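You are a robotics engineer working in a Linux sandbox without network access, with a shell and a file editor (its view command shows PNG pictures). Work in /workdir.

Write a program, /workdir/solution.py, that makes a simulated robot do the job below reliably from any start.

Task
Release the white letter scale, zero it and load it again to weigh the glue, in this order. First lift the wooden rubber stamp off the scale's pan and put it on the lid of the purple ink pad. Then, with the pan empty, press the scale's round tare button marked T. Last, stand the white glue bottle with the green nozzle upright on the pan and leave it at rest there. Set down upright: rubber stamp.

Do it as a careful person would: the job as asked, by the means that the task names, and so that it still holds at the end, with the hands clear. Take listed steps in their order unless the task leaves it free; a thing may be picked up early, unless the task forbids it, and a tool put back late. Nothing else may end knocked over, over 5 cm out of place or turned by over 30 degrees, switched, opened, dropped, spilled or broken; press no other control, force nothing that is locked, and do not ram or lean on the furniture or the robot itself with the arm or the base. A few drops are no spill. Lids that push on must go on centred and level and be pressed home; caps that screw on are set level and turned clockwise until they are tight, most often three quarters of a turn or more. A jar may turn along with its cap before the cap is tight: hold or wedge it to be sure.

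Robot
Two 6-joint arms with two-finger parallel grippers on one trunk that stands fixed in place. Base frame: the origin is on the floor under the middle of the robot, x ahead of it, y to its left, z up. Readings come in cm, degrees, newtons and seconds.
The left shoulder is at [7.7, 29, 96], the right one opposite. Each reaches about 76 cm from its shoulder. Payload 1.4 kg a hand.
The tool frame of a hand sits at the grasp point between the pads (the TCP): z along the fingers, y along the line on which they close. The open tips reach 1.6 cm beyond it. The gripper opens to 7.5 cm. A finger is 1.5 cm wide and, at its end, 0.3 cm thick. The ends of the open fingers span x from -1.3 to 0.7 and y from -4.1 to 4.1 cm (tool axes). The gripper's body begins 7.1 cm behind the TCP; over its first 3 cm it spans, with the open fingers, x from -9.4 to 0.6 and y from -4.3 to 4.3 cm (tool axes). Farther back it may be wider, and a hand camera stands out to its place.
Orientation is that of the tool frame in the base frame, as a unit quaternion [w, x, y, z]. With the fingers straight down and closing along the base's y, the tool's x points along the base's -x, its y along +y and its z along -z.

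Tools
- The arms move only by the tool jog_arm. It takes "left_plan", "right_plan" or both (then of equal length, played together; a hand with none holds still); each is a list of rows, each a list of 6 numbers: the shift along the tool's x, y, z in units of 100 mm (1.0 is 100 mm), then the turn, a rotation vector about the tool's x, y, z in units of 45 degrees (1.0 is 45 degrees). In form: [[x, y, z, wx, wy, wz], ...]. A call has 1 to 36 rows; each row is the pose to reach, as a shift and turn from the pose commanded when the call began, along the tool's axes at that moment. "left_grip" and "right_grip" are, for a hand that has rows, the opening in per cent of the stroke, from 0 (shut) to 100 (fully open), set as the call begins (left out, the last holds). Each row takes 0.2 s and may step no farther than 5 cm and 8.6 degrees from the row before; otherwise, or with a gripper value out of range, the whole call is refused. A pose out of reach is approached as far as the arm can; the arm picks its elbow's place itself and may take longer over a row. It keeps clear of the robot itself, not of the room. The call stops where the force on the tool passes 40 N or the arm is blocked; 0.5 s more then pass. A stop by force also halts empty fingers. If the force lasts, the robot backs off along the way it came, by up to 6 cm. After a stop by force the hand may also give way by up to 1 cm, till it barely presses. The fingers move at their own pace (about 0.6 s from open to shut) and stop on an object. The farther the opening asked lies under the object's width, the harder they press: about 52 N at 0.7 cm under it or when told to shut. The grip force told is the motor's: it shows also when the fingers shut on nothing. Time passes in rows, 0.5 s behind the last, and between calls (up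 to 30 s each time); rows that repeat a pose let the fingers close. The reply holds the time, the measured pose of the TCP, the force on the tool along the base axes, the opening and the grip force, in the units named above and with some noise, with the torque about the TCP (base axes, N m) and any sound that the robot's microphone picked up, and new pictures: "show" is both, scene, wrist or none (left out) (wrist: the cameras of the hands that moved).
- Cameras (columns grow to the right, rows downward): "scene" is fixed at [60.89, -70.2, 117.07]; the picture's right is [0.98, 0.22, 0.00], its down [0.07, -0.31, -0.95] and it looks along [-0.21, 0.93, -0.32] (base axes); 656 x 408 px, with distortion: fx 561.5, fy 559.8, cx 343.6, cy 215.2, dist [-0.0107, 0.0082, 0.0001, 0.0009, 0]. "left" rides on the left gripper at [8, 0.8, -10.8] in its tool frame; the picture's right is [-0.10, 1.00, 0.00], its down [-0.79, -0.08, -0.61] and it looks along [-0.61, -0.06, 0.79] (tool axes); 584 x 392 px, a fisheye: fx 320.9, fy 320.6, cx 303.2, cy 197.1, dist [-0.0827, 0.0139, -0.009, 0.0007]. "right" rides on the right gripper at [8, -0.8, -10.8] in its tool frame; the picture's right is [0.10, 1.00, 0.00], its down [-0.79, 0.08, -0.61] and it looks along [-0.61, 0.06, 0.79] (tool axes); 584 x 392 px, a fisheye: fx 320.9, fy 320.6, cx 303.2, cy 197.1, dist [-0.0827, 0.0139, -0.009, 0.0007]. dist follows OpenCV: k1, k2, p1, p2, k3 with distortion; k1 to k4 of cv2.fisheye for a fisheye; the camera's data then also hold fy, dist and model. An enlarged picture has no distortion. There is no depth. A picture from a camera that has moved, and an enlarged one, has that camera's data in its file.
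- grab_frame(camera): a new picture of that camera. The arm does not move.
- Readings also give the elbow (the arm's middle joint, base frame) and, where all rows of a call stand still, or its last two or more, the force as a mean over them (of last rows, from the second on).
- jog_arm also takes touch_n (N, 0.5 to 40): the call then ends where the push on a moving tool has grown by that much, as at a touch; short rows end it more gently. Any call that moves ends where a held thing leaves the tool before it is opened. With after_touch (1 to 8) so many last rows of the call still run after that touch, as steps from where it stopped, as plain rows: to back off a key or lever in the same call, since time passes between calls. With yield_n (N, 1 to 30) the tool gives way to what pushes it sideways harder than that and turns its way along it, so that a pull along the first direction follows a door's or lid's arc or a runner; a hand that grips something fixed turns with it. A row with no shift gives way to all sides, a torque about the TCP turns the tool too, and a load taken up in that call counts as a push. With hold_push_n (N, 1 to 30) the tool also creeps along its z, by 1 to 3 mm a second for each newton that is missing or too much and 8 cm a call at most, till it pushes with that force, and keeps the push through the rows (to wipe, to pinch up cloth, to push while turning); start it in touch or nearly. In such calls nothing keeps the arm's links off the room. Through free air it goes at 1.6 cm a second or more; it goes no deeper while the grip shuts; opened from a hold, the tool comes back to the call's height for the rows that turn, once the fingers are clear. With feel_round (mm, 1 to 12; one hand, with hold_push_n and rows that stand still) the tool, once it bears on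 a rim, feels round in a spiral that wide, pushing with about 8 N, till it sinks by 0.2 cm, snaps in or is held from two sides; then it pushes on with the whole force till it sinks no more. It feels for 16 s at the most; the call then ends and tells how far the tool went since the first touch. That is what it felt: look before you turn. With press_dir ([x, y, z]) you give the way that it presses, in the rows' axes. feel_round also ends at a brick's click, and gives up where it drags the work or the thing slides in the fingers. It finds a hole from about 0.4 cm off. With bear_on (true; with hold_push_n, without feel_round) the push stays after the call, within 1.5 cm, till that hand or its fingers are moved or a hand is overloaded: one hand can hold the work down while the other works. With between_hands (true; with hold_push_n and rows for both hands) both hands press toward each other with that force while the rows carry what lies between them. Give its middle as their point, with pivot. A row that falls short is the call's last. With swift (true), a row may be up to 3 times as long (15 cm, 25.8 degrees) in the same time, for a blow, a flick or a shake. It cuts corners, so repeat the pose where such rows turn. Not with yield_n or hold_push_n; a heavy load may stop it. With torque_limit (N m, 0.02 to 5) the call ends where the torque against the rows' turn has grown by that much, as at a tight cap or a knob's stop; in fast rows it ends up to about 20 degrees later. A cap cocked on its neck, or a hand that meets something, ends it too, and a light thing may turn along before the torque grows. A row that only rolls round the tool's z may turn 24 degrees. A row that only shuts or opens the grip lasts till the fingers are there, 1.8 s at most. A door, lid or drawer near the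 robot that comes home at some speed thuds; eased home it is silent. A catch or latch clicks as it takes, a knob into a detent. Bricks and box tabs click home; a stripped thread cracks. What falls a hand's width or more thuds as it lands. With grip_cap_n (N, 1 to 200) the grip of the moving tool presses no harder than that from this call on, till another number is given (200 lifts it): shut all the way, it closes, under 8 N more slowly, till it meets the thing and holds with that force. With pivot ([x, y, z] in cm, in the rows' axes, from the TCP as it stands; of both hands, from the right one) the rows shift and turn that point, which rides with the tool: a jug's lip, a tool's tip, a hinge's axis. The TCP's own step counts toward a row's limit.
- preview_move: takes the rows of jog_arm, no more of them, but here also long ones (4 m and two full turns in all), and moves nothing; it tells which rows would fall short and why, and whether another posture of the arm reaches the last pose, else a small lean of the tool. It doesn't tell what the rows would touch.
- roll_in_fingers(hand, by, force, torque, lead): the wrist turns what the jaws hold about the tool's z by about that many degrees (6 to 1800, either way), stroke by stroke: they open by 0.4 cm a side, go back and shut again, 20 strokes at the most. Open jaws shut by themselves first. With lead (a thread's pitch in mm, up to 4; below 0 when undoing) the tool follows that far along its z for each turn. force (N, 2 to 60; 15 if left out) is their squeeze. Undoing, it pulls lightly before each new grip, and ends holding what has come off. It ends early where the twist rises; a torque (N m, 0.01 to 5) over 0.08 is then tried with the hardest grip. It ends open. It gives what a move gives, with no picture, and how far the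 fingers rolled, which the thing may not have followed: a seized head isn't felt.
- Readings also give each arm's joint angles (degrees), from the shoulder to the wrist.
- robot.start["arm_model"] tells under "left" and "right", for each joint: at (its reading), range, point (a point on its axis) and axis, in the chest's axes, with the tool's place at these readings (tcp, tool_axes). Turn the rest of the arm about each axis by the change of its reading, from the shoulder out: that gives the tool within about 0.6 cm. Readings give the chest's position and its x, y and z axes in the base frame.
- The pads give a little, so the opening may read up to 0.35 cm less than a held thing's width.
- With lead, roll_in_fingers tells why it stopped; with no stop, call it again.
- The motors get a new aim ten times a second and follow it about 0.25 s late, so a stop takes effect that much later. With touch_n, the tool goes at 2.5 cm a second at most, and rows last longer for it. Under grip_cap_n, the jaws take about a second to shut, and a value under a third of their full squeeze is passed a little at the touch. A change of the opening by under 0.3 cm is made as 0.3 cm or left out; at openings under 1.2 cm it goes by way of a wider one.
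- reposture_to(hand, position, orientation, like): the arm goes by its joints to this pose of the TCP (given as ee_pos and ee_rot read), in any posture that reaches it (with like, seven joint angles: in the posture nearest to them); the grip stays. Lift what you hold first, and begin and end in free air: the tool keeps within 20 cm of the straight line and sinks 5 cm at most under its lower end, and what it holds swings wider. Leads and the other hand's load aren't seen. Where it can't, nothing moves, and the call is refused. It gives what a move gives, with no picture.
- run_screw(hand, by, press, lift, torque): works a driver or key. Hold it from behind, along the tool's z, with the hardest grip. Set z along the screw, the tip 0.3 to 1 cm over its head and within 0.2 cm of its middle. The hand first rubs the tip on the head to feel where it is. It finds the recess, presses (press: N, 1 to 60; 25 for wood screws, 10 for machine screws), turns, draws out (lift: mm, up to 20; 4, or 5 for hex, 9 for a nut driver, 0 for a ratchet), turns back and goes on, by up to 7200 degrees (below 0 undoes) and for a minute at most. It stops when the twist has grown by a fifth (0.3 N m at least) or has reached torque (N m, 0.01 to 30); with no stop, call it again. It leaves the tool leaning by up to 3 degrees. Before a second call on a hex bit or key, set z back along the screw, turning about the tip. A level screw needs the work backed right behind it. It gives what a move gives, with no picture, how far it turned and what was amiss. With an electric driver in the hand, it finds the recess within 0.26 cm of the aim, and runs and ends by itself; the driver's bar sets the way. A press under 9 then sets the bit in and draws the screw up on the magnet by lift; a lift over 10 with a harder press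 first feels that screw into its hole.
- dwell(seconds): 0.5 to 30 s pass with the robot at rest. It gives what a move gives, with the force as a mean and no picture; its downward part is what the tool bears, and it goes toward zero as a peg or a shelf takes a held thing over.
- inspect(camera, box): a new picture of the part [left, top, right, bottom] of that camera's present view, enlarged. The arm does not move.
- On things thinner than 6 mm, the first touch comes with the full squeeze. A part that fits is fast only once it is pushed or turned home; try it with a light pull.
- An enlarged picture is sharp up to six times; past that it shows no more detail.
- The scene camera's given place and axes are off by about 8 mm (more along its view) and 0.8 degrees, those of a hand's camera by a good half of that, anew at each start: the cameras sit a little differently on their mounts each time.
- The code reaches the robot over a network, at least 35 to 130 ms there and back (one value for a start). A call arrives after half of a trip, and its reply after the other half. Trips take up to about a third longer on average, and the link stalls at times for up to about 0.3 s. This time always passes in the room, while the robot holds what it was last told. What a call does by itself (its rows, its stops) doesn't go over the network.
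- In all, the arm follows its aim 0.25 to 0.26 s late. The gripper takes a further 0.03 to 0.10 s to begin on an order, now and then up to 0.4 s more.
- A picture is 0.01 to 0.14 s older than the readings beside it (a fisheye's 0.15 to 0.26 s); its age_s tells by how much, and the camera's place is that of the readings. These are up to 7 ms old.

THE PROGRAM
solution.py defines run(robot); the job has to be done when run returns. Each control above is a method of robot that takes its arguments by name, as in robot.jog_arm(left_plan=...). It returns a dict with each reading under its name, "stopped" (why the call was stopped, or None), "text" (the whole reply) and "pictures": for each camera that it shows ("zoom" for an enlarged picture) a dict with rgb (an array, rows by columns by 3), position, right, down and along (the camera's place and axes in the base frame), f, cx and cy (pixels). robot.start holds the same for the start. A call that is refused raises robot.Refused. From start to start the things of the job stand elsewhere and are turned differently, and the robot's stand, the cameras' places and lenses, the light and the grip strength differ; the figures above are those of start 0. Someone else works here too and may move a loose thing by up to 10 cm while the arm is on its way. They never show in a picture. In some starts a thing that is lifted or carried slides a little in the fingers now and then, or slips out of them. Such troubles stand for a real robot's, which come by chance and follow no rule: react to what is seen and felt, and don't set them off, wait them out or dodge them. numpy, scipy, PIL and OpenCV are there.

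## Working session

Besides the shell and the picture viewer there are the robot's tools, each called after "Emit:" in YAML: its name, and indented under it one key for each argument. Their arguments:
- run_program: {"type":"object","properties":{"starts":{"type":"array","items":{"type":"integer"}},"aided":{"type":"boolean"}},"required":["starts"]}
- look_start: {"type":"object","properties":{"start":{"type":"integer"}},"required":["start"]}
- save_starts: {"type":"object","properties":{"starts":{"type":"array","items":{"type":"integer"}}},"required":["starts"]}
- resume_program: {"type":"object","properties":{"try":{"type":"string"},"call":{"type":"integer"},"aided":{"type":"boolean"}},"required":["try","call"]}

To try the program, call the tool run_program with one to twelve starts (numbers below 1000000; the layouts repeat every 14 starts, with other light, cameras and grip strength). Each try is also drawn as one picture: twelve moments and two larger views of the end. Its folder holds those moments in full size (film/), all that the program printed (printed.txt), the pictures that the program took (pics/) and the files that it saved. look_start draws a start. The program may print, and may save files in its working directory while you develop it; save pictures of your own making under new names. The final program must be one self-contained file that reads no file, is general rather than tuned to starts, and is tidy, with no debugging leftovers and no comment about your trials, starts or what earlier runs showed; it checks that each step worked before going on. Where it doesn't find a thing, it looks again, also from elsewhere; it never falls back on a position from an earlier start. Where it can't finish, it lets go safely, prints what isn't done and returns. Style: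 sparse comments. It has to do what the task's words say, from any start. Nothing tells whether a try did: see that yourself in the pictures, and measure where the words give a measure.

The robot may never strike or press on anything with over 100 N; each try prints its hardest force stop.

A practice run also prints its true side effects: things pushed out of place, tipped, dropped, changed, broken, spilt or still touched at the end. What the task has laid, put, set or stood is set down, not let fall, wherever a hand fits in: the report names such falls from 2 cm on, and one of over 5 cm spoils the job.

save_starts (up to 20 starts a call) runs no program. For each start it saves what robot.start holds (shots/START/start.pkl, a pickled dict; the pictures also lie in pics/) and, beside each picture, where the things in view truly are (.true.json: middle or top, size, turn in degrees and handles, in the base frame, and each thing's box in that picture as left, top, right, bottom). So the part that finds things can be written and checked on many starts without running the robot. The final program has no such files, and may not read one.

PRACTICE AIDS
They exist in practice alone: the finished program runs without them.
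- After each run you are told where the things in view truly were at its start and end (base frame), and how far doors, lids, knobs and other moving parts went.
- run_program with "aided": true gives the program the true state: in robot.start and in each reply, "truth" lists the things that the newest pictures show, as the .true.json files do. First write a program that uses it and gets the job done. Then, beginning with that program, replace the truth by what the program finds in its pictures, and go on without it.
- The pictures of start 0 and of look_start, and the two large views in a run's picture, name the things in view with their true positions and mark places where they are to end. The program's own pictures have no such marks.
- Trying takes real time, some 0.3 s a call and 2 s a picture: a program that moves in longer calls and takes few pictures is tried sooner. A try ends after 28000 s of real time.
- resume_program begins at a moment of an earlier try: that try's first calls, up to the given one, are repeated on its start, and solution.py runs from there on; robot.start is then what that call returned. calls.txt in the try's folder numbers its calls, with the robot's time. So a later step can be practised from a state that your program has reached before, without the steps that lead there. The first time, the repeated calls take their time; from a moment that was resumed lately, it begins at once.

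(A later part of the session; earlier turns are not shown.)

View /workdir/dev/m0.png

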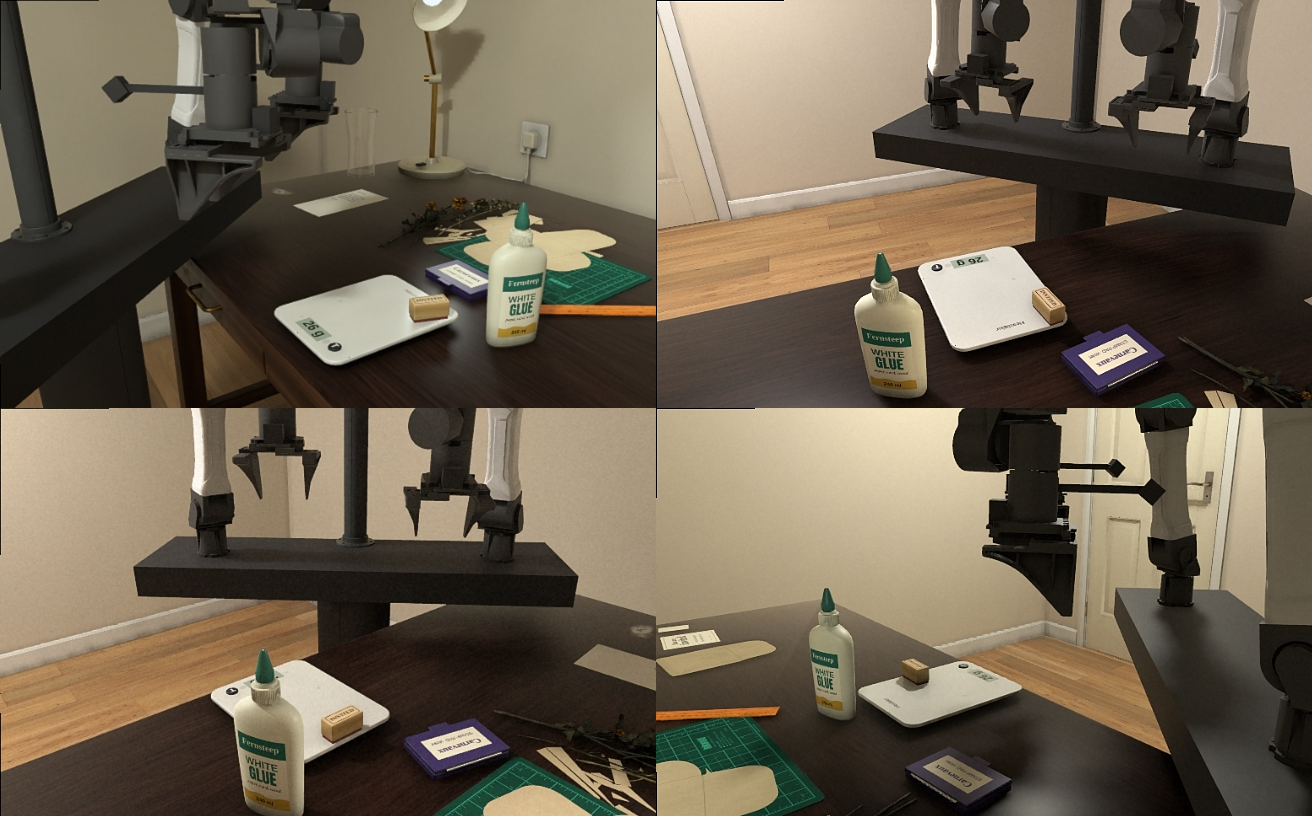

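View /workdir/dev/m1.png

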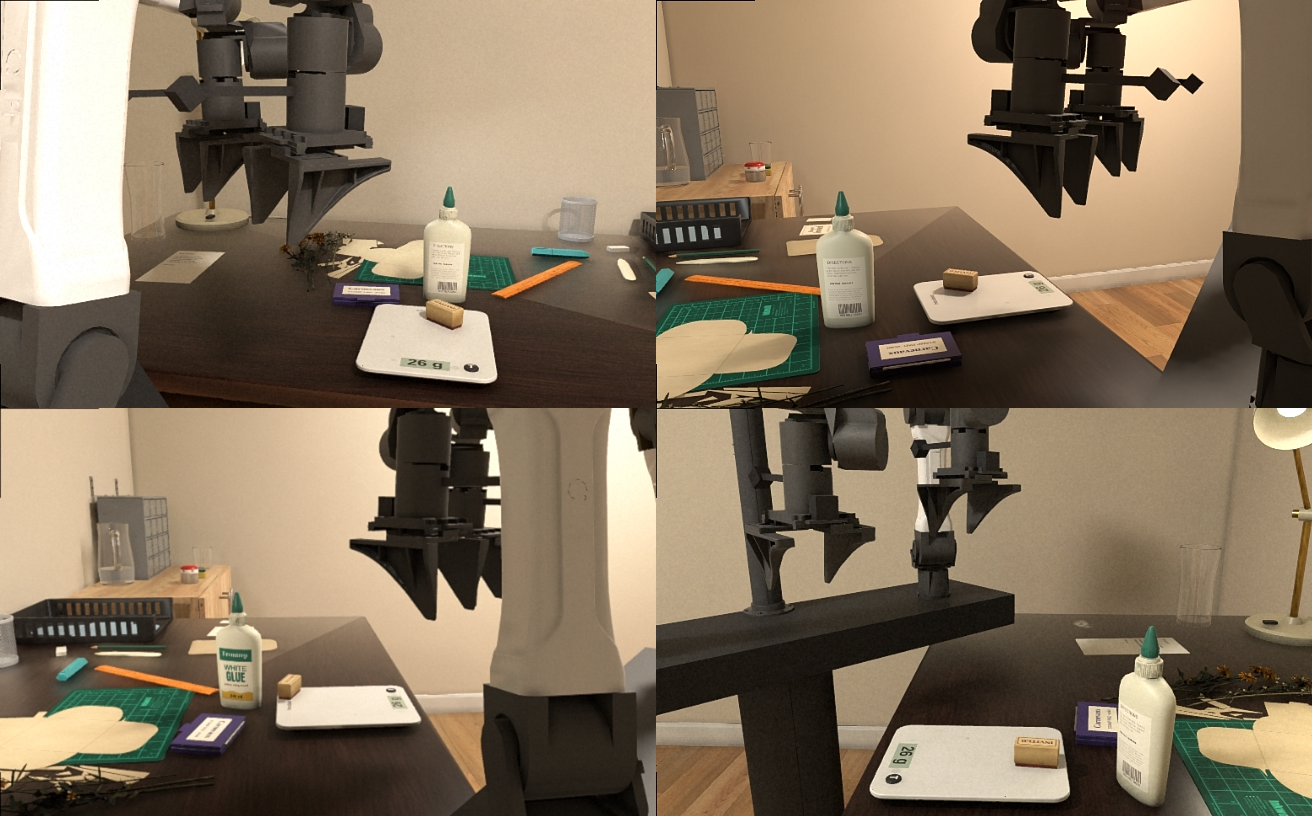

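View /workdir/dev/m2.png

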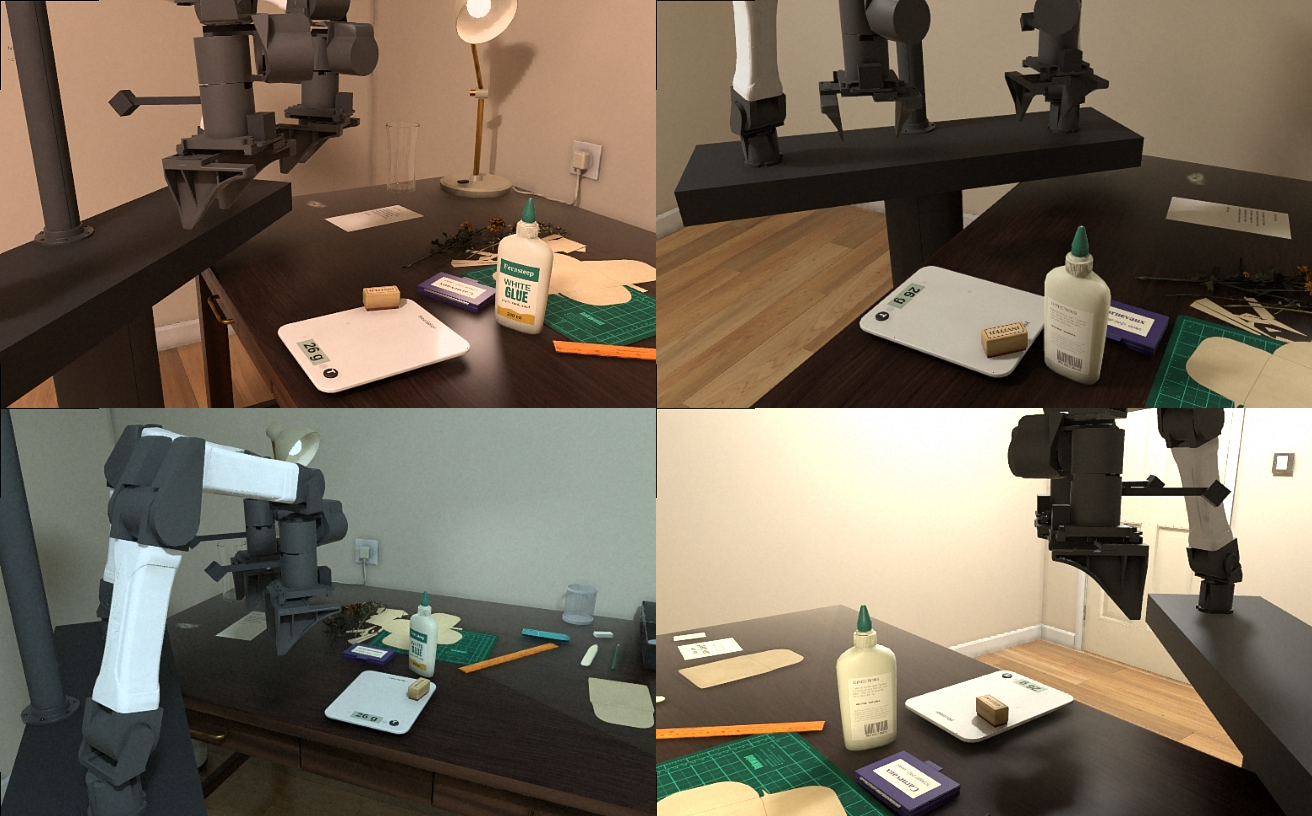

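View /workdir/dev/m3.png

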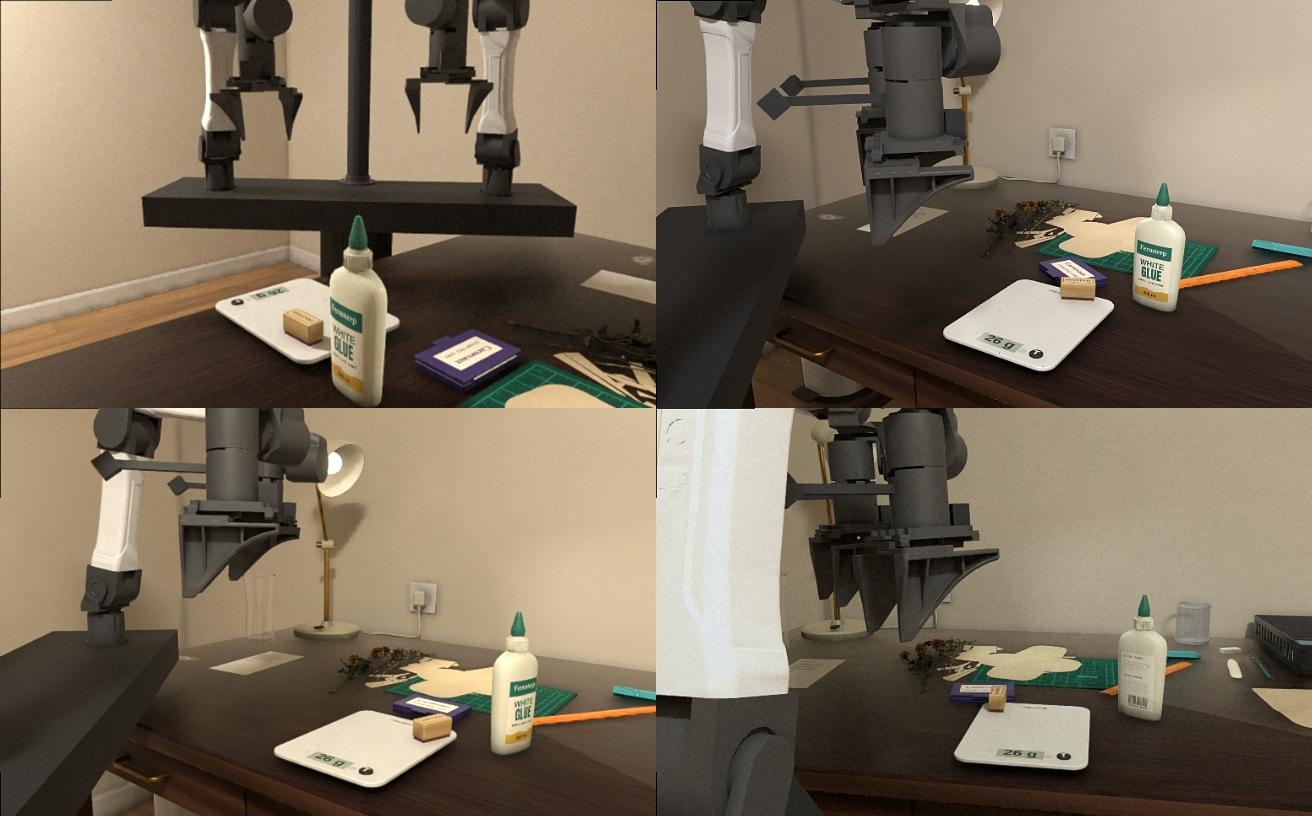

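```bash
cd /workdir; cat > dev/base.py <<'E'
import numpy as np, cv2, pickle, time
from scipy.spatial.transform import Rotation as Rot
from scipy.optimize import least_squares
np.set_printoptions(precision=2,suppress=True,linewidth=160)
def unit(v): return np.asarray(v,float)/np.linalg.norm(v)
def rotm(v): return cv2.Rodrigues(np.asarray(v,float))[0]
def rotv(R): return Rot.from_matrix(R).as_rotvec()
def quat(q): return Rot.from_quat([q[1],q[2],q[3],q[0]]).as_matrix()
def tool(az,tilt):
    a,t=np.radians(az),np.radians(tilt)
    z=np.array([np.sin(t)*np.cos(a),np.sin(t)*np.sin(a),-np.cos(t)])
    y=np.array([-np.sin(a),np.cos(a),0])
    return np.column_stack([np.cross(y,z),y,z])
class Kin:
    def __init__(s,start,hand):
        m=start['arm_model'][hand]; k=[0,1,3,4,5,6]
        C=np.array(start['chest axes']).T; c=np.array(start['chest position'])
        s.q0=np.radians(m['at'])[k]; s.lim=np.radians(m['range'])[k]
        s.pt=np.array(m['point'])[k]@C.T+c; s.ax=np.array([unit(a) for a in np.array(m['axis'])[k]@C.T])
        s.p0=C@m['tcp']+c; s.R0=Rot.from_matrix(C@np.array(m['tool_axes']).T).as_matrix()
    def fk(s,q):
        R=np.eye(3);t=np.zeros(3);P=[];A=[]
        for i in range(6):
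            P.append(R@s.pt[i]+t);A.append(R@s.ax[i])
            Ri=rotm(s.ax[i]*(q[i]-s.q0[i])); t=t+R@(s.pt[i]-Ri@s.pt[i]); R=R@Ri
        return R@s.p0+t,R@s.R0,np.array(P),np.array(A)
    def ik(s,p,R,q=None):
        q=(s.q0 if q is None else q).copy()
        for it in range(40):
            pp,RR,P,A=s.fk(q)
            e=np.r_[p-pp,20*cv2.Rodrigues(R@RR.T)[0].ravel()]
            if np.linalg.norm(e)<0.02: return q
            J=np.vstack([np.cross(A,pp-P).T,20*A.T])
            d=J.T@np.linalg.solve(J@J.T+1.0*np.eye(6),e)
            q=np.clip(q+d*min(1,0.5/np.abs(d).max()),s.lim[:,0],s.lim[:,1])
        return None
def project(pic,X):
    X=np.atleast_2d(X)-pic['position']; x=X@pic['right'];y=X@pic['down'];z=X@pic['along']
    d=pic.get('dist'); fy=pic.get('fy',pic['f'])
    if pic.get('model')=='fisheye':
        r=np.hypot(x,y)+1e-12; th=np.arctan2(r,z); t2=th*th
        k=th*(1+t2*(d[0]+t2*(d[1]+t2*(d[2]+t2*d[3]))))/r; u,v=x*k,y*k
    else:
        u,v=x/z,y/z
        if d is not None:
            r2=u*u+v*v;k=1+r2*(d[0]+r2*(d[1]+r2*d[4]))
            u,v=u*k+2*d[2]*u*v+d[3]*(r2+2*u*u),v*k+d[2]*(r2+2*v*v)+2*d[3]*u*v
    return np.c_[u*pic['f']+pic['cx'],v*fy+pic['cy']]
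class Arm:
    def __init__(s,robot,hand):
        s.r=robot;s.h=hand;s.kin=Kin(robot.start,hand);s.take(robot.start)
    def take(s,rep):
        s.rep=rep;s.p=np.array(rep[s.h+'_ee_pos']);s.R=quat(rep[s.h+'_ee_rot'])
        s.q=np.radians(rep[s.h+'_joint angles'])[[0,1,3,4,5,6]];s.f=np.array(rep[s.h+'_ft_force']);s.w=rep[s.h+'_grip_width']
        return rep
    def go(s,p,R=None,step=3.0,grip=None,hold=1,**kw):
        R=s.R if R is None else R
        d=s.R.T@(np.asarray(p)-s.p); w=rotv(s.R.T@R)
        n=int(max(1,np.ceil(np.linalg.norm(d)/step),np.ceil(np.degrees(np.linalg.norm(w))/7)))
        rows=[list(np.r_[d/10,np.degrees(w)/45]*min(1,(i+1)/n)) for i in range(min(36,n+hold))]
        if grip is not None: kw[s.h+'_grip']=grip
        return s.take(s.r.jog_arm(**{s.h+'_plan':rows},**kw))
    def say(s,tag,p=None,R=None):
        e='' if p is None else f'err {s.p-p} {np.degrees(rotv(s.R@R.T))}'
        print(tag,f"t={s.rep['clock']:.1f}",s.p,np.degrees(s.q).round(0),'F',s.f,'w',s.w,s.rep['stopped'],e)
E
cat > dev/t1.py <<'E'
from base import *
d=pickle.load(open('../shots/0/start.pkl','rb'))
k=Kin(d,'left')
for r in [45,50,55,60,65,70,73]:
  for z in [79,91.5]:
    out=[]
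    for tilt in [0,10,20,30,40,50,60,70,80,90]:
        az=-25;p=np.array([6+r*np.cos(np.radians(az)),30+r*np.sin(np.radians(az)),z])
        q=k.ik(p,tool(az,tilt))
        out.append('   --    ' if q is None else '%4d,%4d'%(np.degrees(q[2]),np.degrees(q[3])))
    print(r,z,*out)
print(project(d['pictures']['scene'],[d['pictures']['right']['position'],d['pictures']['left']['position'],d['right_ee_pos'],d['left_ee_pos']]))
E
cd dev; python3 t1.py
```

```text
45 79   57,  62   77,  43   93,  25  107,   7  119, -10  129, -29  137, -50  142, -72    --        --    
45 91.5    --       59,  67   78,  49   94,  32  107,  16  120,  -1  131, -19  140, -39  147, -62  150, -85
50 79    --       52,  55   74,  34   91,  14  104,  -3  115, -23  124, -43  129, -63  132, -83    --    
50 91.5    --        --       56,  58   77,  38   93,  20  107,   2  118, -16  128, -36  134, -57  138, -78
55 79    --        --       47,  47   71,  24   88,   3  100, -15  110, -35  116, -55  119, -74    --    
55 91.5    --        --        --       54,  47   75,  26   92,   6  104, -12  114, -31  121, -51  125, -71
60 79    --        --        --       41,  39   67,  14   83,  -6   94, -26  101, -46  105, -64  104, -80
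60 91.5    --        --        --        --       51,  37   73,  14   88,  -6   99, -26  107, -45  111, -64
65 79    --        --        --        --       30,  32   60,   4   75, -16   84, -36   88, -54   88, -70
65 91.5    --        --        --        --        --       46,  26   68,   2   82, -18   91, -37   95, -56
70 79    --        --        --        --        --        --       47,  -2   61, -24   68, -42   69, -58
70 91.5    --        --        --        --        --        --       36,  17   59,  -7   71, -28   77, -46
73 79    --        --        --        --        --        --        --       41, -13   51, -33   53, -48
73 91.5    --        --        --        --        --        --        --       37,   3   55, -20   62, -39
[[115.85 107.73]
 [221.9   83.72]
 [194.17 201.5 ]
 [271.35 153.56]]
```

```bash
cd /workdir; cat > dev/e1.py <<'E'
def run(robot):
    T={t['name']:t for t in robot.start['truth']['things']} if isinstance(robot.start['truth'],dict) else {t['name']:t for t in robot.start['truth']}
    log=[]
    sc=robot.start['pictures']['scene']
    def zoom(cam,pic,X,half):
        u,v=project(pic,X)[0]
        r=robot.inspect(camera=cam,box=[int(u-half),int(v-half*.7),int(u+half),int(v+half*.7)])
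        z=r['pictures']['zoom']; print({k:(v if k!='rgb' else v.shape) for k,v in z.items()}, r['clock'] if 'clock' in r else r.keys())
        log.append((cam+'z',r))
    zoom('scene',sc,T['letter scale']['centre'],110)
    zoom('scene',sc,T['rubber stamp']['centre'],50)
    zoom('scene',sc,T['glue bottle']['centre'],120)
    zoom('scene',sc,robot.start['right_ee_pos']+np.array([0,0,8.]),130)
    L=Arm(robot,'left')
    c=np.array(T['letter scale']['centre'])
    for k,(p,az,tilt) in enumerate([((42,12,98),-30,0),((44,10,95),-30,20),((48,5,90),-30,30),((52,2,86),-30,40),((52,2,86),-10,40),((52,2,86),-55,40),((50,14,90),-10,30)]):
        R=tool(az,tilt);p=np.array(p,float)
        L.go(p,R);L.say('go',p,R)
        L.go(p,R);L.say(' fix',p,R)
        r=robot.grab_frame(camera='left');log.append(('left',r))
        if k in(0,3): 
            zoom('left',r['pictures']['left'],T['rubber stamp']['centre'],60)
            r=robot.inspect(camera='left',box=[0,0,584,392]);log.append(('leftz',r)); z=r['pictures']['zoom'];print({k:(v if k!='rgb' else v.shape) for k,v in z.items()})
        if k==6: zoom('left',r['pictures']['left'],T['ink pad']['centre'],100)
    print(r['text'])
    print(L.rep['text'])
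    pickle.dump(log,open('log.pkl','wb'))
E
cat dev/base.py dev/e1.py > solution.py
```

```text
(no output)
```

Emit:
run_program:
  starts: [0]
  aided: true

```text
start 0: the program ran to its end; ended at 20 s after 30 calls; force stops 0; side effects: none; picture: runs/002_start0/film.png
truly, at the start (base frame, cm): rubber stamp middle [57.0, -1.3, 79.2], turned 25.0 degrees; ink pad middle [61.6, 14.1, 76.6], turned -47.0 degrees; letter scale tare button middle [45.9, -11.4, 77.9], slid to -0.0 (shut 0.0, open 0.2); glue bottle middle [68.1, -2.4, 84.2], turned 27.0 degrees; letter scale pan top [49.4, -0.1, 77.8], turned -45.0 degrees; letter scale middle [48.1, -1.4, 76.9], turned -45.0 degrees; left table drawer middle [25.9, 28.8, 66.4], slid to 0.0 (shut 0.0, open 31.0); ink pad lid middle [61.7, 14.2, 77.4], turned to -0.0 degrees (shut 0.0, open 125.0); glue nozzle middle [68.1, -2.4, 93.5], turned to 0.0 degrees (shut 0.0, open 180.0); long thin paper wedge middle [58.5, 33.0, 76.0], its own corners [[53.8, 31.5, 76.0], [54.4, 30.3, 76.0], [63.1, 35.0, 76.0], [62.7, 35.2, 76.0]], 100% lying open; long wide paper wedge middle [58.9, 34.4, 76.0], its own corners [[53.6, 33.5, 76.1], [53.7, 31.6, 76.0], [64.2, 36.2, 76.1], [53.6, 33.5, 76.1]], 100% lying open; paper strip middle [59.9, 36.5, 76.0], its own corners [[57.8, 34.5, 76.0], [57.8, 34.5, 76.0], [61.5, 38.1, 76.0], [59.9, 37.4, 76.0]], 100% lying open; paper strip middle [58.0, 39.1, 76.0], its own corners [[55.4, 38.8, 76.0], [60.2, 37.9, 76.0], [60.6, 39.5, 76.0], [55.7, 40.1, 76.0]], 100% lying open
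truly, at the end (base frame, cm): rubber stamp middle [57.0, -1.3, 79.2], turned 25.0 degrees; ink pad middle [61.6, 14.1, 76.6], turned -47.0 degrees; letter scale tare button middle [45.9, -11.4, 77.9], slid to -0.0 (shut 0.0, open 0.2); glue bottle middle [68.1, -2.4, 84.2], turned 27.0 degrees; letter scale pan top [49.4, -0.1, 77.8], turned -45.0 degrees; ink pad lid middle [61.7, 14.2, 77.4], turned to -0.0 degrees (shut 0.0, open 125.0); letter scale middle [48.1, -1.4, 76.9], turned -45.0 degrees; long thin paper wedge middle [58.5, 33.0, 76.0], its own corners [[53.8, 31.5, 76.0], [54.4, 30.3, 76.0], [63.1, 35.0, 76.0], [62.7, 35.2, 76.0]], 100% lying open; long wide paper wedge middle [58.9, 34.4, 76.0], its own corners [[53.6, 33.5, 76.1], [53.7, 31.6, 76.0], [64.2, 36.2, 76.1], [53.6, 33.5, 76.1]], 100% lying open; glue nozzle middle [68.1, -2.4, 93.5], turned to 0.0 degrees (shut 0.0, open 180.0); paper scrap middle [60.7, 35.6, 76.0], its own corners [[60.0, 35.4, 76.0], [60.0, 35.4, 76.0], [61.2, 35.4, 76.0], [60.4, 36.2, 76.0]], 100% lying open; paper scrap middle [59.1, 36.9, 76.0], its own corners [[58.4, 36.7, 76.0], [58.4, 35.4, 76.0], [59.9, 37.7, 76.0], [59.9, 37.8, 76.0]], 100% lying open; paper strip middle [59.9, 36.5, 76.0], its own corners [[57.8, 34.5, 76.0], [57.8, 34.5, 76.0], [61.5, 38.1, 76.0], [59.9, 37.4, 76.0]], 100% lying open; paper scrap middle [72.4, 24.2, 76.3], its own corners [[71.4, 24.3, 76.3], [73.2, 22.8, 76.3], [73.2, 22.8, 76.3], [72.6, 25.6, 76.3]], 100% lying open; paper strip middle [58.0, 39.1, 76.0], its own corners [[55.4, 38.8, 76.0], [60.2, 37.9, 76.0], [60.6, 39.5, 76.0], [55.7, 40.1, 76.0]], 100% lying open; paper scrap middle [62.6, 37.5, 76.0], its own corners [[61.7, 36.9, 76.0], [62.6, 36.7, 76.0], [62.6, 36.7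, 76.0], [63.1, 38.3, 76.0]], 100% lying open
truly, parts that move: letter scale tare button slides from 0 (shut) to 2 (open) mm: -0 at the start, -0 to -0 on the way, -0 at the end; left table drawer slides from 0 (shut) to 310 (open) mm: 0 at the start, 0 to 0 on the way, 0 at the end; ink pad lid turns from 0 (shut) to 125 (open) degrees: -0 at the start, -0 to -0 on the way, -0 at the end; glue nozzle turns from 0 (shut) to 180 (open) degrees: 0 at the start, 0 to 0 on the way, 0 at the end
5 -0.04 -0.04] [-0.01 -0.06  0.16]
{'position': array([41.03,  9.07, 88.93]), 'right': array([0.56, 0.83, 0.06]), 'down': array([ 0.14, -0.17,  0.98]), 'along': array([ 0.82, -0.54, -0.21]), 'f': 1436.5, 'cx': 313.0, 'cy': 689.7, 'age_s': 0.215, 'rgb': (584, 584, 3)} dict_keys(['stopped', 'text', '4.48 times; it has an f, cx and cy of its own', 'truth', 'pictures'])
{'position': array([41.03,  9.07, 88.93]), 'right': array([0.56, 0.83, 0.06]), 'down': array([ 0.14, -0.17,  0.98]), 'along': array([ 0.82, -0.54, -0.21]), 'f': 136.1, 'cx': 291.8, 'cy': 291.8, 'age_s': 0.191, 'rgb': (584, 584, 3)}
go t=12.4 [51.65  2.14 85.62] [ 35.  40.  85.  18. 106.  19.] F [-4.9  3.7  0.6] w 7.49 None err [-0.35  0.14 -0.38] [ 0.3   0.19 -0.15]
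 fix t=13.4 [51.93  1.94 85.87] [ 35.  40.  84.  19. 106.  20.] F [-3.3  4.3  0.4] w 7.49 None err [-0.07 -0.06 -0.13] [0.06 0.07 0.12]
go t=15.7 [51.94  1.82 86.09] [ 28.  40.  84.  19.  73. -21.] F [-5.3  1.6 -0.3] w 7.49 None err [-0.06 -0.18  0.09] [-0.   -0.3   0.32]
 fix t=16.7 [52.03  1.95 86.  ] [ 28.  40.  83.  20.  73. -22.] F [-5.4  2.3  0. ] w 7.49 None err [ 0.03 -0.05  0.  ] [ 0.26 -0.19  0.13]
go t=19.0 [50.15 13.92 88.81] [21. 30. 90. 32. 94.  9.] F [ 1.4 -0.4 -1.2] w 7.49 None err [ 0.15 -0.08 -1.19] [ 0.12  1.5  -1.05]
 fix t=20.0 [50.06 14.14 90.23] [21. 27. 91. 32. 96. 10.] F [ 3.9 -2.3  0.9] w 7.49 None err [0.06 0.14 0.23] [-0.03 -0.36  0.26]
{'position': array([37.94, 16.96, 95.4 ]), 'right': array([0.25, 0.97, 0.05]), 'down': array([ 0.35, -0.14,  0.93]), 'along': array([ 0.9 , -0.22, -0.37]), 'f': 783.7, 'cx': 215.5, 'cy': 563.0, 'age_s': 0.189, 'rgb': (584, 584, 3)} dict_keys(['stopped', 'text', '2.44 times; it has an f, cx and cy of its own', 'truth', 'pictures'])
taken
clock: 20.0
left_ee_pos: [50.06, 14.14, 90.23]
left_ee_rot: [0.261, 0.082, 0.962, -0.022]
left_ft_force: [3.9, -2.3, 0.9]
left_torque: [-0.01, -0.02, -0.05]
left_grip_width: 7.49
left_finger_force: 0.0
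left_joint angles: [20.9, 27.4, 0.0, 90.6, 32.0, 95.7, 9.6]
left_elbow: [19.2, 24.99, 119.4]
right_ee_pos: [30.54, -13.38, 97.99]
right_ee_rot: [0.002, -0.002, 1.0, 0.005]
right_ft_force: [0.1, -0.1, -0.5]
right_torque: [-0.01, -0.01, 0.0]
right_grip_width: 7.49
right_finger_force: 0.1
right_joint angles: [29.7, 13.1, 0.0, 90.0, 76.5, 89.6, 29.5]
right_elbow: [12.9, -26.1, 121.7]
left joints allow a turn about the tool's z of: [130.0, -110.0]
chest position: [0.02, -0.02, 95.99]
chest axes: [[1.0, 0.0, 0.0], [0.0, 1.0, 0.0], [0.0, 0.0, 1.0]]
```

```bash
cd /workdir; ls runs/002_start0 runs/002_start0/pics | head -70; head -c 3500 runs/002_start0/printed.txt; cat > dev/mont.py <<'E'
import sys
from PIL import Image
def mont(files,out,cols=3,w=None):
    ims=[Image.open(f).convert('RGB') if isinstance(f,str) else Image.fromarray(f) for f in files]
    if w: ims=[i.resize((w,int(i.height*w/i.width)),Image.LANCZOS) for i in ims]
    W=max(i.width for i in ims);H=max(i.height for i in ims)
    im=Image.new('RGB',(W*cols,H*((len(ims)+cols-1)//cols)))
    for k,i in enumerate(ims): im.paste(i,((k%cols)*W,(k//cols)*H))
    im.save(out)
if __name__=='__main__':
    mont(sys.argv[4:],sys.argv[1],int(sys.argv[2]),int(sys.argv[3]))
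E
```

```text
runs/002_start0:
calls.txt
film
film.png
log.pkl
pics
printed.txt
solution.py

runs/002_start0/pics:
000_left.json
000_left.png
000_right.json
000_right.png
000_scene.json
000_scene.png
001_zoom.json
001_zoom.png
002_zoom.json
002_zoom.png
003_zoom.json
003_zoom.png
004_zoom.json
004_zoom.png
007_left.json
007_left.png
008_zoom.json
008_zoom.png
009_zoom.json
009_zoom.png
013_left.json
013_left.png
016_left.json
016_left.png
020_left.json
020_left.png
021_zoom.json
021_zoom.png
022_zoom.json
022_zoom.png
025_left.json
025_left.png
029_left.json
029_left.png
032_left.json
032_left.png
033_zoom.json
033_zoom.png
{'position': array([ 60.89, -70.2 , 117.07]), 'right': array([0.98, 0.22, 0.  ]), 'down': array([ 0.07, -0.31, -0.95]), 'along': array([-0.21,  0.93, -0.32]), 'f': 1493.3, 'cx': 284.6, 'cy': -92.8, 'age_s': 0.132, 'rgb': (412, 656, 3)} dict_keys(['stopped', 'text', '2.66 times; it has an f, cx and cy of its own', 'truth', 'pictures'])
{'position': array([ 60.89, -70.2 , 117.07]), 'right': array([0.98, 0.22, 0.  ]), 'down': array([ 0.07, -0.31, -0.95]), 'along': array([-0.21,  0.93, -0.32]), 'f': 3286.6, 'cx': -148.6, 'cy': -403.7, 'age_s': 0.109, 'rgb': (412, 656, 3)} dict_keys(['stopped', 'text', '5.85 times; it has an f, cx and cy of its own', 'truth', 'pictures'])
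{'position': array([ 60.89, -70.2 , 117.07]), 'right': array([0.98, 0.22, 0.  ]), 'down': array([ 0.07, -0.31, -0.95]), 'along': array([-0.21,  0.93, -0.32]), 'f': 1369.7, 'cx': -85.8, 'cy': 2.8, 'age_s': 0.118, 'rgb': (412, 656, 3)} dict_keys(['stopped', 'text', '2.44 times; it has an f, cx and cy of its own', 'truth', 'pictures'])
{'position': array([ 60.89, -70.2 , 117.07]), 'right': array([0.98, 0.22, 0.  ]), 'down': array([ 0.07, -0.31, -0.95]), 'along': array([-0.21,  0.93, -0.32]), 'f': 1261.0, 'cx': 678.8, 'cy': 393.8, 'age_s': 0.128, 'rgb': (412, 656, 3)} dict_keys(['stopped', 'text', '2.25 times; it has an f, cx and cy of its own', 'truth', 'pictures'])
go t=2.0 [40.41 11.99 98.1 ] [27. 37. 55. 87. 90.  2.] F [-7.3  2.8 -3.9] w 7.49 None err [-1.59 -0.01  0.1 ] [-0.8  -1.21  4.23]
 fix t=2.9 [40.8  11.93 97.95] [27. 38. 54. 87. 90.  0.] F [-4.9  1.8 -1.3] w 7.49 None err [-1.2  -0.07 -0.05] [-0.97 -1.4   3.18]
{'position': array([ 33.7 ,  16.32, 108.37]), 'right': array([ 0.54,  0.84, -0.  ]), 'down': array([ 0.65, -0.41,  0.63]), 'along': array([ 0.54, -0.34, -0.77]), 'f': 1497.3, 'cx': 387.8, 'cy': 140.0, 'age_s': 0.215, 'rgb': (584, 584, 3)} dict_keys(['stopped', 'text', '4.67 times; it has an f, cx and cy of its own', 'truth', 'pictures'])
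{'position': array([ 33.7 ,  16.32, 108.37]), 'right': array([ 0.54,  0.84, -0.  ]), 'down': array([ 0.65, -0.41,  0.63]), 'along': array([ 0.54, -0.34, -0.77]), 'f': 136.1, 'cx': 291.8, 'cy': 291.8, 'age_s': 0.191, 'rgb': (584, 584, 3)}
go t=4.6 [43.7  10.41 94.32] [28. 27. 79. 56. 90. -2.] F [ 8.3 -3.7  1.5] w 7.49 None err [-0.3   0.41 -0.68] [1.24 1.82 0.47]
 fix t=5.6 [44.12 10.06 94.91] [28. 26. 79. 55. 89. -2.] F [ 5.1 -1.9  1.5] w 7.49 None err [ 0.12  0.06 -0.09] [0.   0.1  0.11]
go t=7.1 [48.13  4.94 91.26] [31. 31. 84. 34. 90.  0.] F [1.4 0.2 2. ] w 7.49 None err [ 0.13 -0.06  1.26] [-0.8  -1.17 -0.49]
 fix t=8.1 [47.94  5.06 89.77] [31. 32. 84. 34. 90.  1.] F [-1.6  1.6 -0.1] w 7.49 None err [-0.06  0.06 -0.23] [ 0.08  0.21 -0.12]
go t=9.6 [52.14  1.86 86.29] [32. 38. 87. 15. 91.  1.] F [0.1 0.9 1.9] w 7.49 None err [ 0.14 -0.14  0.29] [-0.32 -0.12 -0.07]
 fix t=10.6 [52.05  1.96 85.96] [32. 38. 87. 14. 91.  1.] F [2.4 0.  1.8] w 7.49 None err [ 0.05 -0.04 -0.04] [-0.01 -0.06  0.16]
{'position': array([41.03,  9.07, 88.93]), 'right': array([0.56, 0.83, 0.06]), 'down': array([ 0.14, -0.17,  0.98]), 'along': array([ 0.82, -0.54, -0.21]), 'f': 1436.5, 'cx': 313.0, 'cy': 689.7, 'age_s': 0.215, 'rgb': (584, 584, 3)} dict_keys(['stopped', 'text', '4.48 times; it has an f, cx and cy of its own', 'truth', 'pictures'])
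{'position': array([41.03,  9.07, 88.93]), 'right': array([0.56, 0.83, 0.06]), 'down': array([ 0.14, -0.17,  0.98]), 'along': array([ 0.82, -0.54, -0.21]), 'f': 136.1, 'cx': 291.8, 'cy': 291.8, 'age_s': 0.1
```

```bash
cd /workdir/runs/002_start0/pics; python3 ../../../dev/mont.py /workdir/dev/a.png 2 656 00[1-4]_zoom.png; python3 ../../../dev/mont.py /workdir/dev/b.png 3 584 007_left.png 013_left.png 016_left.png 020_left.png 025_left.png 032_left.png;  python3 ../../../dev/mont.py /workdir/dev/c.png 3 584 008_zoom.png 009_zoom.png 021_zoom.png 022_zoom.png 033_zoom.png
```

```text
(no output)
```

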